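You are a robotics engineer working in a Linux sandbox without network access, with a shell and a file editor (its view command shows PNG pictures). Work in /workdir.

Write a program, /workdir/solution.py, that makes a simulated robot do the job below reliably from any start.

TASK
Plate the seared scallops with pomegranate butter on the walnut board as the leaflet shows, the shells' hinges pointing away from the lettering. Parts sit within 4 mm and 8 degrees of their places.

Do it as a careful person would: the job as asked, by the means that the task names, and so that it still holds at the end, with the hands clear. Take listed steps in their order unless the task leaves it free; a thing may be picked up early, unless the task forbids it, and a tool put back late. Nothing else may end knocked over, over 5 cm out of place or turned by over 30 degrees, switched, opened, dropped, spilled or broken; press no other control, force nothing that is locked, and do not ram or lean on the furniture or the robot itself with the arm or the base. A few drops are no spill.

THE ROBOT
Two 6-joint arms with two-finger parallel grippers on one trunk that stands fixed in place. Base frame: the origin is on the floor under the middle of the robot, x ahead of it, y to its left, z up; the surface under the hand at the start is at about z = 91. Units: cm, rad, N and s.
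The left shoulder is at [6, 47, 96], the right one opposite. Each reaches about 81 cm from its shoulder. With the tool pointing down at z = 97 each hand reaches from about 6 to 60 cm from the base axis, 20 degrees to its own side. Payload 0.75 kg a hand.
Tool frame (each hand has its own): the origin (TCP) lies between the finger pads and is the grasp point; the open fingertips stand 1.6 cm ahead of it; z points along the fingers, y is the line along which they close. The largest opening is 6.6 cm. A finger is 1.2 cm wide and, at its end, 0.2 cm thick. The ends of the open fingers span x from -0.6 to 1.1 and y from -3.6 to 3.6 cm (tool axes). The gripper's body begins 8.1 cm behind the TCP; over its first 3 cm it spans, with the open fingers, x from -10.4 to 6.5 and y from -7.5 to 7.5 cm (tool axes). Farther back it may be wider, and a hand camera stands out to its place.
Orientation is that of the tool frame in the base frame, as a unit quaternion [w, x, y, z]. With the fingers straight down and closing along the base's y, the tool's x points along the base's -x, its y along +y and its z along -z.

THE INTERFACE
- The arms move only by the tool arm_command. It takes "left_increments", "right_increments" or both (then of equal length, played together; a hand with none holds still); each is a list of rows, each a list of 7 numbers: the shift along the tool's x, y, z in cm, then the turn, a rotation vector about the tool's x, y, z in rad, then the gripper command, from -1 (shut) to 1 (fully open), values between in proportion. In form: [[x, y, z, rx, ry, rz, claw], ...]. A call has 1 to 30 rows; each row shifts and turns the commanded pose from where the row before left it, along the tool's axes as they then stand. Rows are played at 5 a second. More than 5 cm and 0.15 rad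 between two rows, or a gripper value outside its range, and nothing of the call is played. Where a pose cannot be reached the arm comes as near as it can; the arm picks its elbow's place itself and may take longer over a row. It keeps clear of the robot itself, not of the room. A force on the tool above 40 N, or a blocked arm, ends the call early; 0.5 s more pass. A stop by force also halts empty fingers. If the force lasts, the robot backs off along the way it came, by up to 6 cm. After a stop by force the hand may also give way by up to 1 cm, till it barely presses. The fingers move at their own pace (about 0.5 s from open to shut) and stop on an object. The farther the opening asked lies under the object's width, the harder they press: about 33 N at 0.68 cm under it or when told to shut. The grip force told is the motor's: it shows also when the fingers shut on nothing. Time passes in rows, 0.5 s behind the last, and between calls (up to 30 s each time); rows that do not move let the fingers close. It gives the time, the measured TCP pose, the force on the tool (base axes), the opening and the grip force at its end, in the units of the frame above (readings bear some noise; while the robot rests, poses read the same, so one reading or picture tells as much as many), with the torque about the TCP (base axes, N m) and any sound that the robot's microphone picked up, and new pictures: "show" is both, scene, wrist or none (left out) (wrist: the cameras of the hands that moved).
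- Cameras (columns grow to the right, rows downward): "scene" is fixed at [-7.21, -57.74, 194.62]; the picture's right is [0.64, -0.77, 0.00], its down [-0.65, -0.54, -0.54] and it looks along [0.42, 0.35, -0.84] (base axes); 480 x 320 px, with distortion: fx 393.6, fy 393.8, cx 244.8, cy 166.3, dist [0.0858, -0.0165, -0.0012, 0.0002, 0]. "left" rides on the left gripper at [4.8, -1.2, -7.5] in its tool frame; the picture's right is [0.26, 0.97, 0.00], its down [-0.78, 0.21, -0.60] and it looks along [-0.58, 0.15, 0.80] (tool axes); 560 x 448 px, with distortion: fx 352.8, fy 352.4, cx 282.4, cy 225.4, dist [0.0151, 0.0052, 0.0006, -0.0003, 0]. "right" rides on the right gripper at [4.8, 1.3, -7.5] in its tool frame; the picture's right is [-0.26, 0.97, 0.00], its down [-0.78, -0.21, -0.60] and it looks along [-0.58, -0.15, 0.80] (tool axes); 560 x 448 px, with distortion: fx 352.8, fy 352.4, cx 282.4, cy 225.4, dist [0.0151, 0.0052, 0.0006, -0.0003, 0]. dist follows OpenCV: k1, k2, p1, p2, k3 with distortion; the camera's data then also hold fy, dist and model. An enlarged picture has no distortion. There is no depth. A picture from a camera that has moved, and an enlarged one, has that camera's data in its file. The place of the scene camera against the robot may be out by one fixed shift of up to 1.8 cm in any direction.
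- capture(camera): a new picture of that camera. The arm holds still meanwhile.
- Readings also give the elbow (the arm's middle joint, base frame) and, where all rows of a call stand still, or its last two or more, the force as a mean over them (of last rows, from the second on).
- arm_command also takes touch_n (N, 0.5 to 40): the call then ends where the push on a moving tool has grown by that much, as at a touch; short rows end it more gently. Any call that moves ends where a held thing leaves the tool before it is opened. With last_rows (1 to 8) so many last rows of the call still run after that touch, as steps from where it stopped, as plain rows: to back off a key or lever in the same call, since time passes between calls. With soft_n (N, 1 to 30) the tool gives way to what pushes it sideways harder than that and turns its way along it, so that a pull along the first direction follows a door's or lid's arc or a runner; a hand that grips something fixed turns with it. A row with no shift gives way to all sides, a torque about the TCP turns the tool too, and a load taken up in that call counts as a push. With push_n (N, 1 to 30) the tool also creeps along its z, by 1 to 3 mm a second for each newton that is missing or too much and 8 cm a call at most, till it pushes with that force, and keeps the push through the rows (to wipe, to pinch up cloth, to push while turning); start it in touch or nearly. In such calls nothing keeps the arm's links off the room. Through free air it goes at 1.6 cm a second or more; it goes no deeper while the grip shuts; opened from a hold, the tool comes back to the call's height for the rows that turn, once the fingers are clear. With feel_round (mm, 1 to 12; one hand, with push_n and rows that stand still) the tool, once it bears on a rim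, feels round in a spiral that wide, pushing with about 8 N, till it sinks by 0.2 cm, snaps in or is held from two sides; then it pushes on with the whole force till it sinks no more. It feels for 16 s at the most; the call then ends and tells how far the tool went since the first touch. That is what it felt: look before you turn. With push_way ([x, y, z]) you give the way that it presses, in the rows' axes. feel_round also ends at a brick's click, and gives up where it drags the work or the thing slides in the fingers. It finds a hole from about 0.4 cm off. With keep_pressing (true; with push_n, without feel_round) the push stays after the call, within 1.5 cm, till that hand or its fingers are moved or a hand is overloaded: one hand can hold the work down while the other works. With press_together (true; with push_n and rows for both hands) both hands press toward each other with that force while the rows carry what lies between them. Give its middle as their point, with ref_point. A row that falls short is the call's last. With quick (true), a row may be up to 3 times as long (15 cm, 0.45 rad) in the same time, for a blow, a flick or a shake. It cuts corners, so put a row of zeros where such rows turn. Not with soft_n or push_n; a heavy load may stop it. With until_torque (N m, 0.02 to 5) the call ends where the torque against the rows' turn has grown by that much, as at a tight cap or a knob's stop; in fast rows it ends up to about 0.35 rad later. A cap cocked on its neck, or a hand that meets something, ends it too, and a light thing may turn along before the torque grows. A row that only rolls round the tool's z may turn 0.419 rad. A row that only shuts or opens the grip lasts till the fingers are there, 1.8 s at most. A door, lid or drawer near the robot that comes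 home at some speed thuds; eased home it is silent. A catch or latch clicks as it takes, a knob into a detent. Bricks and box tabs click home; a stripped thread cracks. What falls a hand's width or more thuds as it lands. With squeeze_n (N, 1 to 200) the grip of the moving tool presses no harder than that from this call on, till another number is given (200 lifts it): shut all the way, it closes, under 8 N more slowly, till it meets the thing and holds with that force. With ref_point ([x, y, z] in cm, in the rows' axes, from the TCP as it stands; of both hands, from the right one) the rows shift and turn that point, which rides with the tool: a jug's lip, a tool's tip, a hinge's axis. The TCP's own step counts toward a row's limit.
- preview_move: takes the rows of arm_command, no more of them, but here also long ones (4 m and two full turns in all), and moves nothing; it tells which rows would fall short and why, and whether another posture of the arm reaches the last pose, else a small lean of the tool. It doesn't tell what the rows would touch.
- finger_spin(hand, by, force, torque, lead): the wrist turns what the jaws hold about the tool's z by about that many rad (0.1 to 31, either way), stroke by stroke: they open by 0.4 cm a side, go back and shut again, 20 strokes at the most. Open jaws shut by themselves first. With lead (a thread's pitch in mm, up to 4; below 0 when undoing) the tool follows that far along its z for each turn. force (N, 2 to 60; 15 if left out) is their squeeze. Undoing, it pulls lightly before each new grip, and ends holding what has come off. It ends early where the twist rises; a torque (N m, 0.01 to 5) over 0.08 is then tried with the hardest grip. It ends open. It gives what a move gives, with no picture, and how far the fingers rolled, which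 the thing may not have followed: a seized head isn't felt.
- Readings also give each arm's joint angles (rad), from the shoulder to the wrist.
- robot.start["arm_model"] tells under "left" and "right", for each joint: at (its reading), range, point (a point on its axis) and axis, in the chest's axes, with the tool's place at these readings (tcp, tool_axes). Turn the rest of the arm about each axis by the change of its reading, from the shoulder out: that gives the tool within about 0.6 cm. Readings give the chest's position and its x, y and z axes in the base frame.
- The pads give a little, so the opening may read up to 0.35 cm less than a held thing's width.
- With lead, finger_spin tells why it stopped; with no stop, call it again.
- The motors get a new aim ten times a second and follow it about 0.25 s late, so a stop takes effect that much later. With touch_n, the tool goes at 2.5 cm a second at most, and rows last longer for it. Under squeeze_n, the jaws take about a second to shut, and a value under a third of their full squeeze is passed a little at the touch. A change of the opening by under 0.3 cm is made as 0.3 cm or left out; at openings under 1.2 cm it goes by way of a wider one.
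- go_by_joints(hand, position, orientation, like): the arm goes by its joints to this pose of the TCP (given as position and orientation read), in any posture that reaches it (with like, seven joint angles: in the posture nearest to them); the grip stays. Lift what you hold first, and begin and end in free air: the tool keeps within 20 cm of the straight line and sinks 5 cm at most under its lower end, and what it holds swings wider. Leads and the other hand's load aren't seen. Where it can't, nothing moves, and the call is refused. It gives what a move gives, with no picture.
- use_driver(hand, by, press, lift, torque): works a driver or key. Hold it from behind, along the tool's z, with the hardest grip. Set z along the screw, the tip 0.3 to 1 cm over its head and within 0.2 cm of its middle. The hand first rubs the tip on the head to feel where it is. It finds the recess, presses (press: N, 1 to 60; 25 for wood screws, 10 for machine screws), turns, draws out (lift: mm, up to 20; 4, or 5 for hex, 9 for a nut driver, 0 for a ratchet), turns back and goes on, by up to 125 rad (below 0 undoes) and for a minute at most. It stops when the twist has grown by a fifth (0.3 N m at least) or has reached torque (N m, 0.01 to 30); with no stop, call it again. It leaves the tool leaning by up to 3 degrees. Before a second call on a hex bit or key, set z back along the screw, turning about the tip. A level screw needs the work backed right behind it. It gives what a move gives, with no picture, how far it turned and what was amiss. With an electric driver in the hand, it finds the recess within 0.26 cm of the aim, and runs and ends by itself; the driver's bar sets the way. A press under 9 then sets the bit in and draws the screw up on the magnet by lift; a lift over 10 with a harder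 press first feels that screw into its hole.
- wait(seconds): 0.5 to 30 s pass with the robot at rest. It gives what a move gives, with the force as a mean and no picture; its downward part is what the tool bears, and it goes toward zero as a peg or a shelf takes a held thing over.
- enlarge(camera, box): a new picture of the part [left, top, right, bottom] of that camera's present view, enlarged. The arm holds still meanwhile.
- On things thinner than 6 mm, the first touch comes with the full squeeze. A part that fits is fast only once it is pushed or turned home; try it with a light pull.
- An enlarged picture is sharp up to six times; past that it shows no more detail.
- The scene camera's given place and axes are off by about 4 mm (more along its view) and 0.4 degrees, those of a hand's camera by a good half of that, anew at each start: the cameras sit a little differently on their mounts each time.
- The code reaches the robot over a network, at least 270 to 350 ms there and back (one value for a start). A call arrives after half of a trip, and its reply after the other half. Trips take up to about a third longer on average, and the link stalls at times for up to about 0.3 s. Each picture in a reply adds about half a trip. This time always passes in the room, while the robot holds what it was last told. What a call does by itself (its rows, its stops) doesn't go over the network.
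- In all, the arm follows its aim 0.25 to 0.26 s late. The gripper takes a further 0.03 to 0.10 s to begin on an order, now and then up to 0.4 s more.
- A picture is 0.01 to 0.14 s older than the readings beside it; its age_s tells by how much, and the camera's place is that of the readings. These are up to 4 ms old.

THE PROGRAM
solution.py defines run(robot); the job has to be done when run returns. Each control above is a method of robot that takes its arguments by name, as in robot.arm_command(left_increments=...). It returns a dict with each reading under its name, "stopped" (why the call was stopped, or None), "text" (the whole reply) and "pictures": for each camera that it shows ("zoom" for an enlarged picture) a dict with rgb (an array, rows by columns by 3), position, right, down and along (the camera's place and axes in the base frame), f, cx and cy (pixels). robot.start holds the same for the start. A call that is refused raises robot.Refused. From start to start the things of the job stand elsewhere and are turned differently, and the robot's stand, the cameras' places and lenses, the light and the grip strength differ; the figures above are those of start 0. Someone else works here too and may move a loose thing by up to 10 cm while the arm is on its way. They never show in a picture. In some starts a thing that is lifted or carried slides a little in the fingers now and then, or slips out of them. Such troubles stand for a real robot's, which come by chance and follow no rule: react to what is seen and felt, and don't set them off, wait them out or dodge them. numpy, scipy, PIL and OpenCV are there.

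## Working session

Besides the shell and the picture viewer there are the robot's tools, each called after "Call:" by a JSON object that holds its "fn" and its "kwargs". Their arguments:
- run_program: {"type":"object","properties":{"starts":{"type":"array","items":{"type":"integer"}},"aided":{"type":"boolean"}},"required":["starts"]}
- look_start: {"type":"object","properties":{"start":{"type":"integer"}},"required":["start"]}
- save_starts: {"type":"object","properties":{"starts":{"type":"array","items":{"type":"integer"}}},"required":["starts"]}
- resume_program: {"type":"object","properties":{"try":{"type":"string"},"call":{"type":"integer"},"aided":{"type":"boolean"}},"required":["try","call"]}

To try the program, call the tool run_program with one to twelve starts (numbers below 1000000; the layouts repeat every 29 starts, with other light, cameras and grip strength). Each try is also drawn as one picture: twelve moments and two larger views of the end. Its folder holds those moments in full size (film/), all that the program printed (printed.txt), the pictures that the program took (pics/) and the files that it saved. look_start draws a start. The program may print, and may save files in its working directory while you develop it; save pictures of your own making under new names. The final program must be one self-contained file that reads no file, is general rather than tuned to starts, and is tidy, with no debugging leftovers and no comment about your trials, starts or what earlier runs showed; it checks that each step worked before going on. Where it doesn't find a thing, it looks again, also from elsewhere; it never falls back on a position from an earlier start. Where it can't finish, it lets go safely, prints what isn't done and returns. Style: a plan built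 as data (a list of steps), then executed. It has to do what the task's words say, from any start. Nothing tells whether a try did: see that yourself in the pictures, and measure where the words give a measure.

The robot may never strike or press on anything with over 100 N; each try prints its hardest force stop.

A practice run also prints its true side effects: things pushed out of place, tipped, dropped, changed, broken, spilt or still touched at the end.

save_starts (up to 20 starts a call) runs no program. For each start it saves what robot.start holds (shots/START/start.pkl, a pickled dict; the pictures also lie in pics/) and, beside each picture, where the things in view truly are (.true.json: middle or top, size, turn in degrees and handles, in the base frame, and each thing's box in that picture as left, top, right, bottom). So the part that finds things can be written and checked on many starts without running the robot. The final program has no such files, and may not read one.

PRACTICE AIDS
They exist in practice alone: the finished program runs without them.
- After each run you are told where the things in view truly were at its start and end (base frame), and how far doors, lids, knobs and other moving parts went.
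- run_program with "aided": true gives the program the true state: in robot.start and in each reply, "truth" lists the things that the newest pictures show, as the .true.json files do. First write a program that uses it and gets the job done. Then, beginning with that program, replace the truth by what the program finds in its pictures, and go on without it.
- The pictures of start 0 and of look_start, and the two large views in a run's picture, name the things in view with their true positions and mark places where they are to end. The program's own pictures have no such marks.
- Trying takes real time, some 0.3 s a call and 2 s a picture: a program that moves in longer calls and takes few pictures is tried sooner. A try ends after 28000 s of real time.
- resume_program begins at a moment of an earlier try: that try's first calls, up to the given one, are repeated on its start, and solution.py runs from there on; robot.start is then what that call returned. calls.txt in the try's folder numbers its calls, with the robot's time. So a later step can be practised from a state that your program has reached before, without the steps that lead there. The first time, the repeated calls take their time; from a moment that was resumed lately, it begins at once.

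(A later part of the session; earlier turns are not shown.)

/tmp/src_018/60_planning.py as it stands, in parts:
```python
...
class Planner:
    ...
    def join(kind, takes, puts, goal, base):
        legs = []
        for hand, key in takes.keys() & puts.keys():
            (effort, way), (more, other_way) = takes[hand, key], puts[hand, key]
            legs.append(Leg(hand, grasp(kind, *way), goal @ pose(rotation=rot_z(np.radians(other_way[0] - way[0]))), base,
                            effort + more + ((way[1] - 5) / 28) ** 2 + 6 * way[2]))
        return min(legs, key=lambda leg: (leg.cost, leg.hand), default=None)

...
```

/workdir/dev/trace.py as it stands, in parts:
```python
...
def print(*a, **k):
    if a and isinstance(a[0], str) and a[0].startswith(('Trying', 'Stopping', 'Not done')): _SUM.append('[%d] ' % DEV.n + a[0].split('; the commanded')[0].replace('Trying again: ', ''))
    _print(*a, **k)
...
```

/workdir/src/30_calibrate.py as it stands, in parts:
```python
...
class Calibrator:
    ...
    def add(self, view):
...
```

Call:
{"fn": "run_program", "kwargs": {"starts": [100,101,102,103,104,105,106,107,108,109]}}

```text
start 100: the program ran to its end; ended at 1403 s after 539 calls; force stops 0; side effects: none; picture: runs/031_start100/film.png
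truly, at the start (base frame, cm): walnut serving board middle [44.8, 14.3, 92.0], turned -89.0 degrees; shell dish middle [43.8, 45.7, 92.2], turned -114.0 degrees; seared king scallop middle [30.2, 25.1, 92.7], turned -97.0 degrees; pomegranate butter pat middle [32.7, -1.7, 92.3], turned -170.0 degrees; shell dish middle [32.9, 37.7, 92.2], turned 85.0 degrees; seared king scallop middle [29.3, 18.0, 92.7], turned -27.0 degrees; pomegranate butter pat middle [25.7, 2.2, 91.6], turned 169.0 degrees; shell dish middle [42.2, 61.0, 92.2], turned -35.0 degrees; seared king scallop middle [28.5, 10.8, 92.7], turned 43.0 degrees; pomegranate butter pat middle [43.9, -10.4, 91.6], turned 17.0 degrees; pomegranate jelly cup middle [45.8, -17.1, 92.8], turned -95.0 degrees; lemon half middle [27.3, -19.1, 92.5], turned -111.0 degrees; butter slate middle [30.5, -4.3, 91.3], turned -90.0 degrees; steel resting tray middle [29.3, 18.0, 91.4], turned -97.0 degrees; measuring jug middle [62.5, -21.0, 98.2], turned 20.0 degrees; leaflet middle [40.6, -46.0, 104.3], turned -90.0 degrees
truly, at the end (base frame, cm): walnut serving board middle [44.8, 14.3, 92.0], turned -89.0 degrees; shell dish middle [45.3, 28.6, 93.6], turned -90.0 degrees; seared king scallop middle [45.2, 11.1, 94.8], turned -87.0 degrees; pomegranate butter pat middle [45.1, 19.9, 96.7], turned -132.0 degrees; shell dish middle [45.6, 11.1, 93.6], turned -89.0 degrees; seared king scallop middle [45.3, 19.9, 94.8], turned -8.0 degrees; pomegranate butter pat middle [45.2, 28.5, 96.7], turned 134.0 degrees; shell dish middle [45.5, 19.8, 93.6], turned -87.0 degrees; seared king scallop middle [45.1, 28.5, 94.8], turned 80.0 degrees; pomegranate butter pat middle [45.2, 11.1, 96.7], turned 38.0 degrees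; pomegranate jelly cup middle [47.2, 3.7, 94.2], turned -32.0 degrees; lemon half middle [42.9, -1.5, 93.9], turned -109.0 degrees; leaflet middle [40.6, -46.0, 104.3], turned -90.0 degrees; butter slate middle [30.5, -4.3, 91.3], turned -90.0 degrees; steel resting tray middle [29.3, 18.0, 91.4], turned -97.0 degrees
truly, parts that move: salt mill head turns from 0 (shut) to 360 (open) degrees: 0 at the start, 0 to 0 on the way, 0 at the end; pepper mill head turns from 0 (shut) to 360 (open) degrees: -0 at the start, -0 to -0 on the way, -0 at the end; steel roll-top box lid turns from 0 (shut) to 78 (open) degrees: -0 at the start, -0 to -0 on the way, -0 at the end

start 101: the program ran to its end; ended at 1228 s after 462 calls; force stops 0; side effects: none; picture: runs/031_start101/film.png
truly, at the start (base frame, cm): walnut serving board middle [50.3, 15.5, 92.0], turned -91.0 degrees; shell dish middle [51.8, 42.0, 92.2], turned -72.0 degrees; seared king scallop middle [34.6, 31.0, 92.7], turned -80.0 degrees; pomegranate butter pat middle [33.1, -14.2, 91.6], turned -67.0 degrees; shell dish middle [36.8, 44.5, 92.2], turned -131.0 degrees; seared king scallop middle [35.8, 23.9, 92.7], turned -10.0 degrees; pomegranate butter pat middle [38.2, -0.3, 92.3], turned 138.0 degrees; shell dish middle [39.7, 60.1, 92.2], turned 89.0 degrees; seared king scallop middle [37.0, 16.8, 92.7], turned 60.0 degrees; pomegranate butter pat middle [35.3, -8.9, 92.0], turned 21.0 degrees; pomegranate jelly cup middle [51.1, -12.3, 92.8], turned 179.0 degrees; lemon half middle [43.1, -13.0, 92.5], turned -87.0 degrees; butter slate middle [35.5, 0.7, 91.3], turned -90.0 degrees; steel resting tray middle [35.8, 23.9, 91.4], turned -80.0 degrees; leaflet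 middle [42.9, -39.6, 104.3], turned -91.0 degrees; measuring jug middle [67.5, -16.0, 98.2], turned 20.0 degrees
truly, at the end (base frame, cm): walnut serving board middle [50.3, 15.6, 92.0], turned -91.0 degrees; shell dish middle [51.2, 12.5, 93.6], turned -89.0 degrees; seared king scallop middle [51.0, 29.8, 94.8], turned -53.0 degrees; pomegranate butter pat middle [51.0, 29.8, 96.7], turned -32.0 degrees; shell dish middle [51.4, 29.8, 93.6], turned -92.0 degrees; seared king scallop middle [51.1, 21.1, 94.8], turned 25.0 degrees; pomegranate butter pat middle [51.0, 21.1, 96.7], turned 156.0 degrees; shell dish middle [51.2, 21.2, 93.6], turned -91.0 degrees; seared king scallop middle [50.9, 12.5, 94.8], turned 68.0 degrees; pomegranate butter pat middle [50.8, 12.5, 96.7], turned 73.0 degrees; pomegranate jelly cup middle [52.4, 5.0, 94.2], turned -99.0 degrees; lemon half middle [48.0, 0.1, 93.9], turned 12.0 degrees; leaflet middle [42.9, -39.6, 104.3], turned -91.0 degrees; steel resting tray middle [35.8, 23.9, 91.4], turned -80.0 degrees
truly, parts that move: salt mill head turns from 0 (shut) to 360 (open) degrees: 0 at the start, 0 to 0 on the way, 0 at the end; pepper mill head turns from 0 (shut) to 360 (open) degrees: -0 at the start, -0 to -0 on the way, -0 at the end; steel roll-top box lid turns from 0 (shut) to 78 (open) degrees: -0 at the start, -0 to -0 on the way, -0 at the end

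start 102: the program ran to its end; ended at 1324 s after 498 calls; force stops 0; side effects: none; picture: runs/031_start102/film.png
truly, at the start (base frame, cm): walnut serving board middle [47.7, 10.1, 92.0], turned -92.0 degrees; shell dish middle [52.5, 39.0, 92.2], turned 18.0 degrees; seared king scallop middle [35.4, 25.5, 92.7], turned -92.0 degrees; pomegranate butter pat middle [41.8, -17.9, 91.6], turned 96.0 degrees; shell dish middle [40.0, 40.9, 92.2], turned -110.0 degrees; seared king scallop middle [35.1, 18.3, 92.7], turned -22.0 degrees; pomegranate butter pat middle [35.7, -16.3, 91.6], turned -41.0 degrees; shell dish middle [47.3, 54.2, 92.2], turned -165.0 degrees; seared king scallop middle [34.8, 11.1, 92.7], turned 48.0 degrees; pomegranate butter pat middle [33.1, -4.4, 92.3], turned 115.0 degrees; pomegranate jelly cup middle [49.5, -13.5, 92.8], turned -169.0 degrees; lemon half middle [30.3, -25.1, 92.5], turned -20.0 degrees; steel resting tray middle [35.1, 18.3, 91.4], turned -92.0 degrees; butter slate middle [33.2, -4.1, 91.3], turned -94.0 degrees; leaflet middle [45.4, -45.0, 104.3], turned -90.0 degrees; measuring jug middle [67.5, -21.0, 98.2], turned 20.0 degrees
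truly, at the end (base frame, cm): walnut serving board middle [47.7, 10.1, 92.0], turned -92.0 degrees; shell dish middle [48.5, 6.9, 93.6], turned -91.0 degrees; seared king scallop middle [48.2, 6.9, 94.8], turned -112.0 degrees; pomegranate butter pat middle [48.3, 6.9, 96.7], turned 149.0 degrees; shell dish middle [48.9, 15.6, 93.6], turned -93.0 degrees; seared king scallop middle [48.8, 24.5, 94.8], turned -5.0 degrees; pomegranate butter pat middle [48.6, 15.5, 96.7], turned -20.0 degrees; shell dish middle [49.2, 24.3, 93.6], turned -91.0 degrees; seared king scallop middle [48.6, 15.6, 94.8], turned 55.0 degrees; pomegranate butter pat middle [48.9, 24.5, 96.7], turned 148.0 degrees; pomegranate jelly cup middle [49.6, -0.6, 94.2], turned -116.0 degrees; lemon half middle [44.9, -5.6, 93.9], turned -13.0 degrees; leaflet middle [45.4, -45.0, 104.3], turned -90.0 degrees; butter slate middle [33.2, -4.1, 91.3], turned -94.0 degrees; steel resting tray middle [35.1, 18.3, 91.4], turned -92.0 degrees
truly, parts that move: salt mill head turns from 0 (shut) to 360 (open) degrees: 0 at the start, 0 to 0 on the way, 0 at the end; pepper mill head turns from 0 (shut) to 360 (open) degrees: -0 at the start, -0 to -0 on the way, -0 at the end; steel roll-top box lid turns from 0 (shut) to 78 (open) degrees: -0 at the start, -0 to -0 on the way, -0 at the end

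start 103: the program ran to its end; ended at 1171 s after 449 calls; force stops 0; side effects: none; picture: runs/031_start103/film.png
truly, at the start (base frame, cm): walnut serving board middle [43.8, 15.6, 92.0], turned -91.0 degrees; shell dish middle [46.4, 40.8, 92.2], turned -85.0 degrees; seared king scallop middle [29.6, 31.5, 92.7], turned -91.0 degrees; pomegranate butter pat middle [25.8, 9.4, 91.6], turned 32.0 degrees; shell dish middle [30.9, 53.4, 92.2], turned -119.0 degrees; seared king scallop middle [29.4, 24.3, 92.7], turned -21.0 degrees; pomegranate butter pat middle [25.6, -4.8, 91.6], turned -101.0 degrees; shell dish middle [46.2, 51.5, 92.2], turned -85.0 degrees; seared king scallop middle [29.3, 17.1, 92.7], turned 49.0 degrees; pomegranate butter pat middle [33.5, -5.8, 92.3], turned 34.0 degrees; pomegranate jelly cup middle [43.8, -11.1, 92.8], turned 172.0 degrees; lemon half middle [35.8, -13.3, 92.5], turned -61.0 degrees; steel resting tray middle [29.4, 24.3, 91.4], turned -91.0 degrees; butter slate middle [31.2, 0.3, 91.3], turned -89.0 degrees; measuring jug middle [62.5, -16.0, 98.2], turned 20.0 degrees; leaflet middle [38.5, -40.0, 104.3], turned -90.0 degrees
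truly, at the end (base frame, cm): walnut serving board middle [43.8, 15.6, 92.0], turned -91.0 degrees; shell dish middle [44.7, 12.5, 93.6], turned -90.0 degrees; seared king scallop middle [44.6, 29.9, 94.8], turned -83.0 degrees; pomegranate butter pat middle [44.3, 12.5, 96.7], turned 50.0 degrees; shell dish middle [44.9, 30.0, 93.6], turned -90.0 degrees; seared king scallop middle [44.4, 21.1, 94.8], turned -11.0 degrees; pomegranate butter pat middle [44.6, 29.9, 96.7], turned -82.0 degrees; shell dish middle [44.8, 21.2, 93.6], turned -90.0 degrees; seared king scallop middle [44.5, 12.4, 94.8], turned 66.0 degrees; pomegranate butter pat middle [44.4, 21.1, 96.7], turned 61.0 degrees; pomegranate jelly cup middle [46.0, 4.9, 94.2], turned -107.0 degrees; lemon half middle [41.5, 0.2, 93.9], turned 48.0 degrees; leaflet middle [38.5, -40.0, 104.3], turned -90.0 degrees; steel resting tray middle [29.4, 24.3, 91.4], turned -91.0 degrees; butter slate middle [31.2, 0.3, 91.3], turned -89.0 degrees
truly, parts that move: salt mill head turns from 0 (shut) to 360 (open) degrees: 0 at the start, 0 to 0 on the way, 0 at the end; pepper mill head turns from 0 (shut) to 360 (open) degrees: -0 at the start, -0 to -0 on the way, -0 at the end; steel roll-top box lid turns from 0 (shut) to 78 (open) degrees: -0 at the start, -0 to -0 on the way, -0 at the end

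start 104: the program ran to its end; ended at 1196 s after 469 calls; force stops 0; side effects: none; picture: runs/031_start104/film.png
truly, at the start (base frame, cm): walnut serving board middle [54.0, 10.8, 92.0], turned -92.0 degrees; shell dish middle [55.6, 41.0, 92.2], turned -80.0 degrees; seared king scallop middle [40.5, 26.2, 92.7], turned -90.0 degrees; pomegranate butter pat middle [44.5, -6.1, 92.0], turned 21.0 degrees; shell dish middle [41.7, 36.5, 92.2], turned 170.0 degrees; seared king scallop middle [40.5, 19.0, 92.7], turned -20.0 degrees; pomegranate butter pat middle [36.1, 5.3, 91.6], turned -128.0 degrees; shell dish middle [53.6, 55.8, 92.2], turned -33.0 degrees; seared king scallop middle [40.5, 11.8, 92.7], turned 50.0 degrees; pomegranate butter pat middle [35.4, 0.6, 91.6], turned -32.0 degrees; pomegranate jelly cup middle [50.4, -15.5, 92.8], turned -64.0 degrees; lemon half middle [35.6, -23.3, 92.5], turned -25.0 degrees; butter slate middle [40.5, -4.3, 91.3], turned -90.0 degrees; steel resting tray middle [40.5, 19.0, 91.4], turned -90.0 degrees; leaflet middle [50.4, -44.4, 104.3], turned -90.0 degrees
truly, at the end (base frame, cm): walnut serving board middle [54.1, 10.8, 92.0], turned -92.0 degrees; shell dish middle [55.4, 25.0, 93.6], turned -91.0 degrees; seared king scallop middle [55.2, 25.1, 94.8], turned -74.0 degrees; pomegranate butter pat middle [54.4, 7.7, 96.7], turned 27.0 degrees; shell dish middle [55.2, 16.4, 93.6], turned -94.0 degrees; seared king scallop middle [55.0, 16.3, 94.8], turned -30.0 degrees; pomegranate butter pat middle [54.8, 16.4, 96.7], turned -85.0 degrees; shell dish middle [54.7, 7.7, 93.6], turned -92.0 degrees; seared king scallop middle [54.5, 7.7, 94.8], turned 48.0 degrees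; pomegranate butter pat middle [55.2, 25.1, 96.7], turned -26.0 degrees; pomegranate jelly cup middle [56.0, 0.1, 94.2], turned 49.0 degrees; lemon half middle [51.4, -4.6, 93.9], turned -17.0 degrees; leaflet middle [50.4, -44.4, 104.3], turned -90.0 degrees; butter slate middle [40.5, -4.3, 91.3], turned -90.0 degrees; steel resting tray middle [40.5, 19.0, 91.4], turned -90.0 degrees
truly, parts that move: salt mill head turns from 0 (shut) to 360 (open) degrees: 0 at the start, 0 to 0 on the way, 0 at the end; pepper mill head turns from 0 (shut) to 360 (open) degrees: -0 at the start, -0 to -0 on the way, -0 at the end; steel roll-top box lid turns from 0 (shut) to 78 (open) degrees: -0 at the start, -0 to -0 on the way, -0 at the end
Trying again: the jelly cup is not where it was.

start 105: the program ran to its end; ended at 1606 s after 592 calls; force stops 0; side effects: none; picture: runs/031_start105/film.png
truly, at the start (base frame, cm): walnut serving board middle [44.0, 4.5, 92.0], turned 89.0 degrees; shell dish middle [44.0, 30.3, 92.2], turned -82.0 degrees; seared king scallop middle [31.4, 20.2, 92.7], turned -91.0 degrees; pomegranate butter pat middle [26.9, -9.5, 92.3], turned -134.0 degrees; shell dish middle [32.8, 35.4, 92.2], turned 76.0 degrees; seared king scallop middle [31.3, 13.0, 92.7], turned -21.0 degrees; pomegranate butter pat middle [31.9, -22.4, 91.6], turned -166.0 degrees; shell dish middle [44.6, 46.4, 92.2], turned -120.0 degrees; seared king scallop middle [31.2, 5.8, 92.7], turned 49.0 degrees; pomegranate butter pat middle [24.3, 10.2, 91.6], turned 151.0 degrees; pomegranate jelly cup middle [47.2, -21.2, 92.8], turned 81.0 degrees; lemon half middle [39.3, -22.2, 92.5], turned -83.0 degrees; butter slate middle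 [28.6, -9.4, 91.3], turned -91.0 degrees; steel resting tray middle [31.3, 13.0, 91.4], turned -91.0 degrees; measuring jug middle [62.5, -26.0, 98.2], turned 20.0 degrees; leaflet middle [39.9, -49.0, 104.3], turned -91.0 degrees
truly, at the end (base frame, cm): walnut serving board middle [44.0, 4.5, 92.0], turned 89.0 degrees; shell dish middle [43.1, -1.0, 93.6], turned 91.0 degrees; seared king scallop middle [43.5, 7.7, 94.8], turned -91.0 degrees; pomegranate butter pat middle [43.2, -9.9, 96.7], turned -142.0 degrees; shell dish middle [43.1, 7.7, 93.6], turned 88.0 degrees; seared king scallop middle [43.3, -1.0, 94.8], turned -31.0 degrees; pomegranate butter pat middle [43.4, -1.1, 96.7], turned -141.0 degrees; shell dish middle [43.1, -9.7, 93.6], turned 91.0 degrees; seared king scallop middle [43.4, -9.7, 94.8], turned 31.0 degrees; pomegranate butter pat middle [43.7, 7.5, 96.7], turned 159.0 degrees; pomegranate jelly cup middle [42.0, 15.2, 94.2], turned 103.0 degrees; lemon half middle [46.6, 20.0, 93.9], turned 7.0 degrees; leaflet middle [39.9, -49.0, 104.3], turned -91.0 degrees; butter slate middle [28.6, -9.4, 91.3], turned -91.0 degrees
truly, parts that move: salt mill head turns from 0 (shut) to 360 (open) degrees: 0 at the start, 0 to 0 on the way, 0 at the end; pepper mill head turns from 0 (shut) to 360 (open) degrees: -0 at the start, -0 to -0 on the way, -0 at the end; steel roll-top box lid turns from 0 (shut) to 78 (open) degrees: -0 at the start, -0 to -0 on the way, -0 at the end

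start 106: the program ran to its end; ended at 1350 s after 518 calls; force stops 0; side effects: none; picture: runs/031_start106/film.png
truly, at the start (base frame, cm): walnut serving board middle [48.5, 6.5, 92.0], turned -90.0 degrees; shell dish middle [51.8, 36.5, 92.2], turned 46.0 degrees; seared king scallop middle [34.3, 21.5, 92.7], turned -89.0 degrees; pomegranate butter pat middle [31.0, -3.7, 91.6], turned 150.0 degrees; shell dish middle [37.2, 35.9, 92.2], turned -108.0 degrees; seared king scallop middle [34.4, 14.4, 92.7], turned -19.0 degrees; pomegranate butter pat middle [37.3, -22.7, 91.6], turned -43.0 degrees; shell dish middle [45.1, 53.0, 92.2], turned 14.0 degrees; seared king scallop middle [34.6, 7.2, 92.7], turned 51.0 degrees; pomegranate butter pat middle [30.3, -29.0, 91.6], turned 135.0 degrees; pomegranate jelly cup middle [53.1, -18.1, 92.8], turned 180.0 degrees; lemon half middle [45.8, -23.3, 92.5], turned -105.0 degrees; butter slate middle [35.5, -9.3, 91.3], turned -90.0 degrees; steel resting tray middle [34.4, 14.4, 91.4], turned -89.0 degrees; leaflet middle [45.4, -50.0, 104.3], turned -90.0 degrees; measuring jug middle [67.5, -26.0, 98.2], turned 20.0 degrees
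truly, at the end (base frame, cm): walnut serving board middle [48.5, 6.5, 92.0], turned -90.0 degrees; shell dish middle [49.3, 3.4, 93.6], turned -90.0 degrees; seared king scallop middle [49.3, 20.9, 94.8], turned -72.0 degrees; pomegranate butter pat middle [49.0, 12.0, 96.7], turned 105.0 degrees; shell dish middle [49.5, 20.8, 93.6], turned -90.0 degrees; seared king scallop middle [49.1, 12.0, 94.8], turned -19.0 degrees; pomegranate butter pat middle [49.2, 3.3, 96.7], turned -8.0 degrees; shell dish middle [49.3, 12.1, 93.6], turned -91.0 degrees; seared king scallop middle [49.1, 3.2, 94.8], turned 50.0 degrees; pomegranate butter pat middle [49.2, 20.9, 96.7], turned -117.0 degrees; pomegranate jelly cup middle [50.8, -4.1, 94.2], turned -147.0 degrees; lemon half middle [46.2, -9.0, 93.9], turned 88.0 degrees; leaflet middle [45.4, -50.0, 104.3], turned -90.0 degrees; butter slate middle [35.5, -9.3, 91.3], turned -90.0 degrees
truly, parts that move: pepper mill head turns from 0 (shut) to 360 (open) degrees: -0 at the start, -0 to -0 on the way, -0 at the end; steel roll-top box lid turns from 0 (shut) to 78 (open) degrees: -0 at the start, -0 to -0 on the way, -0 at the end

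start 107: the program ran to its end; ended at 1306 s after 474 calls; force stops 0; side effects: none; picture: runs/031_start107/film.png
truly, at the start (base frame, cm): walnut serving board middle [45.2, 18.1, 92.0], turned -91.0 degrees; shell dish middle [42.7, 47.6, 92.2], turned 65.0 degrees; seared king scallop middle [30.0, 30.0, 92.7], turned -81.0 degrees; pomegranate butter pat middle [37.0, -14.8, 91.6], turned 70.0 degrees; shell dish middle [29.7, 45.4, 92.2], turned 154.0 degrees; seared king scallop middle [31.2, 22.9, 92.7], turned -11.0 degrees; pomegranate butter pat middle [25.3, -1.7, 91.6], turned -19.0 degrees; shell dish middle [37.0, 65.0, 92.2], turned 70.0 degrees; seared king scallop middle [32.3, 15.7, 92.7], turned 59.0 degrees; pomegranate butter pat middle [35.2, 4.0, 92.0], turned -55.0 degrees; pomegranate jelly cup middle [31.0, -14.7, 92.8], turned 85.0 degrees; lemon half middle [42.6, -6.8, 92.5], turned -48.0 degrees; steel resting tray middle [31.2, 22.9, 91.4], turned -81.0 degrees; butter slate middle [31.4, -0.7, 91.3], turned -88.0 degrees; leaflet middle [35.3, -40.4, 104.3], turned -92.0 degrees; measuring jug middle [62.5, -16.0, 98.2], turned 20.0 degrees
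truly, at the end (base frame, cm): walnut serving board middle [45.1, 18.1, 92.0], turned -91.0 degrees; shell dish middle [46.1, 32.4, 93.6], turned -91.0 degrees; seared king scallop middle [45.8, 14.9, 94.8], turned -49.0 degrees; pomegranate butter pat middle [45.7, 14.9, 96.7], turned 141.0 degrees; shell dish middle [45.9, 15.1, 93.6], turned -91.0 degrees; seared king scallop middle [45.8, 32.4, 94.8], turned 33.0 degrees; pomegranate butter pat middle [45.6, 23.7, 96.7], turned 5.0 degrees; shell dish middle [46.1, 23.7, 93.6], turned -91.0 degrees; seared king scallop middle [45.6, 23.5, 94.8], turned 103.0 degrees; pomegranate butter pat middle [45.8, 32.4, 96.7], turned -28.0 degrees; pomegranate jelly cup middle [47.2, 7.5, 94.2], turned 137.0 degrees; lemon half middle [42.7, 2.4, 93.9], turned -13.0 degrees; leaflet middle [35.3, -40.4, 104.3], turned -92.0 degrees; steel resting tray middle [31.2, 22.9, 91.4], turned -81.0 degrees; butter slate middle [31.4, -0.7, 91.3], turned -88.0 degrees
truly, parts that move: salt mill head turns from 0 (shut) to 360 (open) degrees: 0 at the start, 0 to 0 on the way, 0 at the end; pepper mill head turns from 0 (shut) to 360 (open) degrees: -0 at the start, -0 to -0 on the way, -0 at the end; steel roll-top box lid turns from 0 (shut) to 78 (open) degrees: -0 at the start, -0 to -0 on the way, -0 at the end
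Trying again: the shell is not where it was.

start 108: the program ran to its end; ended at 1303 s after 469 calls; force stops 0; side effects: none; picture: runs/031_start108/film.png
truly, at the start (base frame, cm): walnut serving board middle [44.2, 1.8, 92.0], turned -94.0 degrees; shell dish middle [43.1, 30.0, 92.2], turned -77.0 degrees; seared king scallop middle [30.5, 16.2, 92.7], turned -90.0 degrees; pomegranate butter pat middle [29.9, -4.9, 92.0], turned -103.0 degrees; shell dish middle [30.8, 43.6, 92.2], turned 172.0 degrees; seared king scallop middle [30.5, 9.0, 92.7], turned -20.0 degrees; pomegranate butter pat middle [27.6, -31.5, 91.6], turned -90.0 degrees; shell dish middle [46.0, 45.9, 92.2], turned 42.0 degrees; seared king scallop middle [30.5, 1.8, 92.7], turned 50.0 degrees; pomegranate butter pat middle [25.0, -0.2, 91.6], turned -95.0 degrees; pomegranate jelly cup middle [44.2, -24.3, 92.8], turned 74.0 degrees; lemon half middle [33.7, -27.9, 92.5], turned 149.0 degrees; butter slate middle [30.5, -14.3, 91.3], turned -90.0 degrees; steel resting tray middle [30.5, 9.0, 91.4], turned -90.0 degrees; measuring jug middle [62.5, -31.0, 98.2], turned 20.0 degrees; pepper mill head middle [73.9, 32.8, 107.5], turned to -0.0 degrees (shut 0.0, open 360.0)
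truly, at the end (base frame, cm): walnut serving board middle [44.2, 1.8, 92.0], turned -94.0 degrees; shell dish middle [45.6, 7.2, 93.6], turned -94.0 degrees; seared king scallop middle [45.9, 16.0, 94.8], turned -40.0 degrees; pomegranate butter pat middle [45.3, 7.3, 96.7], turned -52.0 degrees; shell dish middle [45.0, -1.4, 93.6], turned -94.0 degrees; seared king scallop middle [45.3, 7.2, 94.8], turned 12.0 degrees; pomegranate butter pat middle [44.6, -1.4, 96.7], turned -50.0 degrees; shell dish middle [46.1, 15.9, 93.6], turned -94.0 degrees; seared king scallop middle [44.8, -1.4, 94.8], turned 36.0 degrees; pomegranate butter pat middle [45.9, 15.9, 96.7], turned -99.0 degrees; pomegranate jelly cup middle [45.6, -8.9, 94.2], turned 145.0 degrees; lemon half middle [41.0, -13.6, 93.9], turned 154.0 degrees; leaflet middle [40.1, -54.1, 104.3], turned -90.0 degrees; butter slate middle [30.5, -14.3, 91.3], turned -90.0 degrees
truly, parts that move: pepper mill head turns from 0 (shut) to 360 (open) degrees: -0 at the start, -0 to -0 on the way, -0 at the end; salt mill head turns from 0 (shut) to 360 (open) degrees: 0 at the start, 0 to 0 on the way, 0 at the end; steel roll-top box lid turns from 0 (shut) to 78 (open) degrees: -0 at the start, -0 to -0 on the way, -0 at the end
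Trying again: the left arm was stopped: stopped in row 8 (left hand): the held thing left the tool; the commanded pose is now the measured one.

start 109: the program ran to its end; ended at 1689 s after 645 calls; force stops 0; side effects: none; picture: runs/031_start109/film.png
truly, at the start (base frame, cm): walnut serving board middle [48.6, 5.0, 92.0], turned -94.0 degrees; shell dish middle [44.8, 34.1, 92.2], turned -93.0 degrees; seared king scallop middle [33.1, 24.3, 92.7], turned -86.0 degrees; pomegranate butter pat middle [39.6, -22.6, 91.6], turned 5.0 degrees; shell dish middle [34.8, 37.0, 92.2], turned 174.0 degrees; seared king scallop middle [33.6, 17.1, 92.7], turned -16.0 degrees; pomegranate butter pat middle [36.8, -4.7, 92.3], turned 116.0 degrees; seared king scallop middle [34.1, 9.9, 92.7], turned 54.0 degrees; pomegranate butter pat middle [31.8, -29.5, 91.6], turned 84.0 degrees; pomegranate jelly cup middle [48.5, -18.5, 92.8], turned -90.0 degrees; lemon half middle [46.0, -24.7, 92.5], turned -4.0 degrees; steel resting tray middle [33.6, 17.1, 91.4], turned -86.0 degrees; butter slate middle [36.3, -9.9, 91.3], turned -87.0 degrees; leaflet middle [45.4, -50.0, 104.3], turned -90.0 degrees; measuring jug middle [67.5, -26.0, 98.2], turned 20.0 degrees; pomegranate middle [65.0, -39.5, 95.4], turned -90.0 degrees
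truly, at the end (base frame, cm): walnut serving board middle [48.6, 5.0, 92.0], turned -94.0 degrees; shell dish middle [49.9, 10.5, 93.6], turned -94.0 degrees; seared king scallop middle [49.6, 10.3, 94.8], turned -90.0 degrees; pomegranate butter pat middle [49.7, 10.3, 96.7], turned 73.0 degrees; shell dish middle [49.1, 1.7, 93.6], turned -94.0 degrees; seared king scallop middle [50.2, 19.2, 94.8], turned 15.0 degrees; pomegranate butter pat middle [50.2, 19.2, 96.7], turned 139.0 degrees; shell dish middle [50.6, 19.1, 93.6], turned -93.0 degrees; seared king scallop middle [48.8, 1.8, 94.8], turned 51.0 degrees; pomegranate butter pat middle [48.9, 2.0, 96.7], turned 116.0 degrees; pomegranate jelly cup middle [50.0, -5.7, 94.2], turned 43.0 degrees; lemon half middle [45.3, -10.2, 93.9], turned 65.0 degrees; leaflet middle [45.4, -50.0, 104.3], turned -90.0 degrees; butter slate middle [36.3, -9.9, 91.3], turned -87.0 degrees; steel resting tray middle [33.6, 17.1, 91.4], turned -86.0 degrees
truly, parts that move: salt mill head turns from 0 (shut) to 360 (open) degrees: 0 at the start, 0 to 0 on the way, 0 at the end; pepper mill head turns from 0 (shut) to 360 (open) degrees: -0 at the start, -0 to -0 on the way, -0 at the end; steel roll-top box lid turns from 0 (shut) to 78 (open) degrees: -0 at the start, -0 to -0 on the way, -0 at the end
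Trying again: the left arm was stopped: stopped in row 6 (left hand): the held thing left the tool; the commanded pose is now the measured one.
Trying again: the right arm was stopped: stopped in row 12 (right hand): the held thing left the tool; the commanded pose is now the measured one.
```

```bash
cd /workdir; cat > chk2.py <<'E'
"""compact input: one try per line: name bx by byaw | x y yaw (shells) ; | x y (scallops) | x y (pats) | cup | lemon"""
import sys,numpy as np
S=[(-14.31,.58),(-5.59,.58),(3.13,.58)]; R=[S,S,S,[(10.63,2.21)],[(15.62,-2.19)]]; N=['she','sca','pat','cup','lem']
for line in sys.stdin:
    if not line.strip(): continue
    p=line.split('|'); name,bx,by,ba=p[0].split(); res=[]
    for da in np.arange(-.5,.51,.05):
        a=np.radians(float(ba)+da); M=np.array([[np.cos(a),np.sin(a)],[-np.sin(a),np.cos(a)]]); out=[]
        for k,g in enumerate(p[1:]):
            sites=set()
            for it in g.split(';'):
                v=list(map(float,it.split())); uv=M@(np.array(v[:2])-[float(bx),float(by)]); t=0
                if k==0: t=(v[2]-float(ba)+180)%360-180; uv=uv-.29*np.array([-np.sin(np.radians(t)),np.cos(np.radians(t))])
                d=[np.linalg.norm(uv-r)*10 for r in R[k]]; sites.add(np.argmin(d)); out.append((N[k],min(d),t))
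            assert len(sites)==len(R[k])
        res.append((sum(o[1]**2 for o in out),out))
    out=min(res)[1]; print(name,'max %.1f mm, %d deg |'%(max(o[1] for o in out),max(abs(o[2]) for o in out)),' '.join('%s %.1f'%o[:2] for o in out))
E
python3 chk2.py <<'E'
100 44.8 14.3 -89|45.3 28.6 -90;45.6 11.1 -89;45.5 19.8 -87|45.2 11.1;45.3 19.9;45.1 28.5|45.1 19.9;45.2 28.5;45.2 11.1|47.2 3.7|42.9 -1.5
101 50.3 15.6 -91|51.2 12.5 -89;51.4 29.8 -92;51.2 21.2 -91|51.0 29.8;51.1 21.1;50.9 12.5|51.0 29.8;51.0 21.1;50.8 12.5|52.4 5.0|48.0 0.1
102 47.7 10.1 -92|48.5 6.9 -91;48.9 15.6 -93;49.2 24.3 -91|48.2 6.9;48.8 24.5;48.6 15.6|48.3 6.9;48.6 15.5;48.9 24.5|49.6 -0.6|44.9 -5.6
103 43.8 15.6 -91|44.7 12.5 -90;44.9 30.0 -90;44.8 21.2 -90|44.6 29.9;44.4 21.1;44.5 12.4|44.3 12.5;44.6 29.9;44.4 21.1|46.0 4.9|41.5 0.2
104 54.1 10.8 -92|55.4 25.0 -91;55.2 16.4 -94;54.7 7.7 -92|55.2 25.1;55.0 16.3;54.5 7.7|54.4 7.7;54.8 16.4;55.2 25.1|56.0 0.1|51.4 -4.6
105 44.0 4.5 89|43.1 -1.0 91;43.1 7.7 88;43.1 -9.7 91|43.5 7.7;43.3 -1.0;43.4 -9.7|43.2 -9.9;43.4 -1.1;43.7 7.5|42.0 15.2|46.6 20.0
106 48.5 6.5 -90|49.3 3.4 -90;49.5 20.8 -90;49.3 12.1 -91|49.3 20.9;49.1 12.0;49.1 3.2|49.0 12.0;49.2 3.3;49.2 20.9|50.8 -4.1|46.2 -9.0
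107 45.1 18.1 -91|46.1 32.4 -91;45.9 15.1 -91;46.1 23.7 -91|45.8 14.9;45.8 32.4;45.6 23.5|45.7 14.9;45.6 23.7;45.8 32.4|47.2 7.5|42.7 2.4
108 44.2 1.8 -94|45.6 7.2 -94;45.0 -1.4 -94;46.1 15.9 -94|45.9 16.0;45.3 7.2;44.8 -1.4|45.3 7.3;44.6 -1.4;45.9 15.9|45.6 -8.9|41.0 -13.6
109 48.6 5.0 -94|49.9 10.5 -94;49.1 1.7 -94;50.6 19.1 -93|49.6 10.3;50.2 19.2;48.8 1.8|49.7 10.3;50.2 19.2;48.9 2.0|50.0 -5.7|45.3 -10.2
E
ls runs/031_start109; cat runs/031_start10*/printed.txt
```

```text
100 max 2.5 mm, 2 deg | she 1.1 she 1.5 she 1.3 sca 2.5 sca 0.2 sca 1.2 pat 1.8 pat 1.4 pat 2.5 cup 0.1 lem 1.4
101 max 1.8 mm, 2 deg | she 0.7 she 1.2 she 0.4 sca 1.1 sca 1.8 sca 0.7 pat 1.1 pat 1.0 pat 0.6 cup 0.6 lem 1.2
102 max 1.9 mm, 1 deg | she 0.7 she 1.2 she 0.9 sca 0.7 sca 1.4 sca 1.1 pat 1.5 pat 1.9 pat 1.3 cup 1.2 lem 1.8
103 max 2.1 mm, 1 deg | she 0.7 she 1.2 she 0.7 sca 0.6 sca 0.9 sca 1.7 pat 0.6 pat 0.6 pat 0.9 cup 1.2 lem 2.1
104 max 1.8 mm, 2 deg | she 1.0 she 0.6 she 1.7 sca 0.3 sca 1.4 sca 0.9 pat 1.8 pat 0.8 pat 0.3 cup 0.6 lem 1.4
105 max 2.7 mm, 2 deg | she 1.0 she 0.9 she 2.0 sca 0.7 sca 0.9 sca 2.1 pat 1.0 pat 0.6 pat 2.7 cup 0.7 lem 2.1
106 max 1.7 mm, 1 deg | she 0.6 she 0.4 she 1.1 sca 1.6 sca 0.9 sca 1.7 pat 1.4 pat 1.5 pat 1.0 cup 1.6 lem 1.1
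107 max 2.3 mm, 0 deg | she 0.1 she 1.4 she 0.8 sca 1.6 sca 0.1 sca 2.3 pat 0.8 pat 1.3 pat 0.1 cup 0.5 lem 1.2
108 max 2.6 mm, 0 deg | she 1.6 she 1.6 she 1.1 sca 0.7 sca 1.7 sca 2.6 pat 1.1 pat 0.6 pat 1.4 cup 0.7 lem 1.4
109 max 2.5 mm, 1 deg | she 0.1 she 1.7 she 1.1 sca 2.3 sca 0.8 sca 1.4 pat 2.5 pat 0.8 pat 1.7 cup 0.7 lem 2.2
calls.txt
film
film.png
pics
printed.txt
solution.py
Trying again: the jelly cup is not where it was.
Trying again: the shell is not where it was.
Trying again: the left arm was stopped: stopped in row 8 (left hand): the held thing left the tool; the commanded pose is now the measured one.
Trying again: the left arm was stopped: stopped in row 6 (left hand): the held thing left the tool; the commanded pose is now the measured one.
Trying again: the right arm was stopped: stopped in row 12 (right hand): the held thing left the tool; the commanded pose is now the measured one.
```

View /workdir/runs/031_start109/film.png

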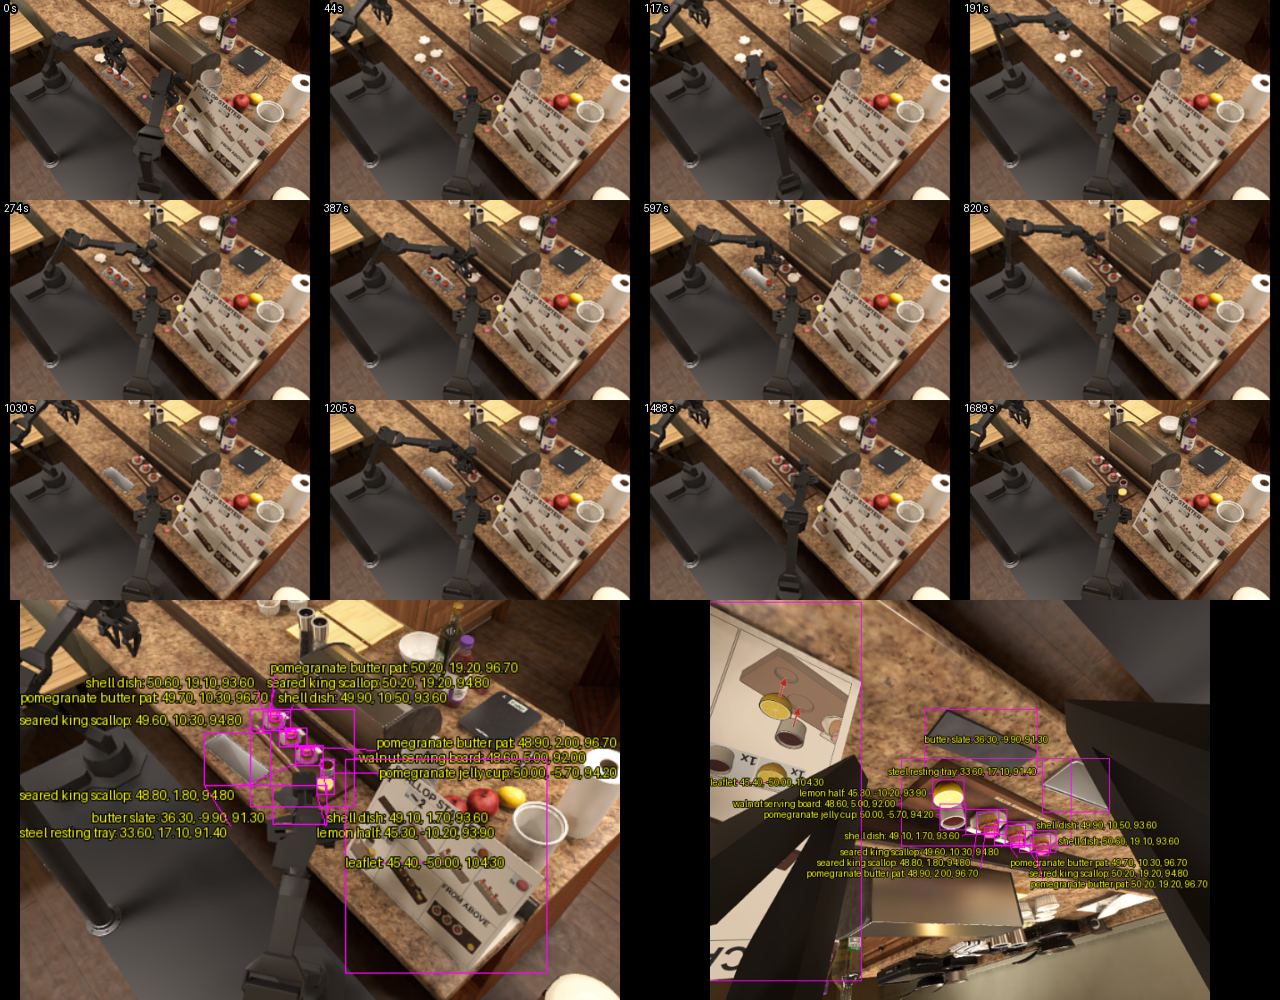

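```bash
cd /workdir; head -5 runs/031_start109/calls.txt | cut -c1-200; grep -i -E 'thud|heard|stopp|left the' runs/031_start*/calls.txt | cut -c1-260 | head
```

```text
1 4.5 s arm_command
2 10.6 s arm_command
3 10.9 s capture
4 13.9 s arm_command
5 14.3 s capture
```

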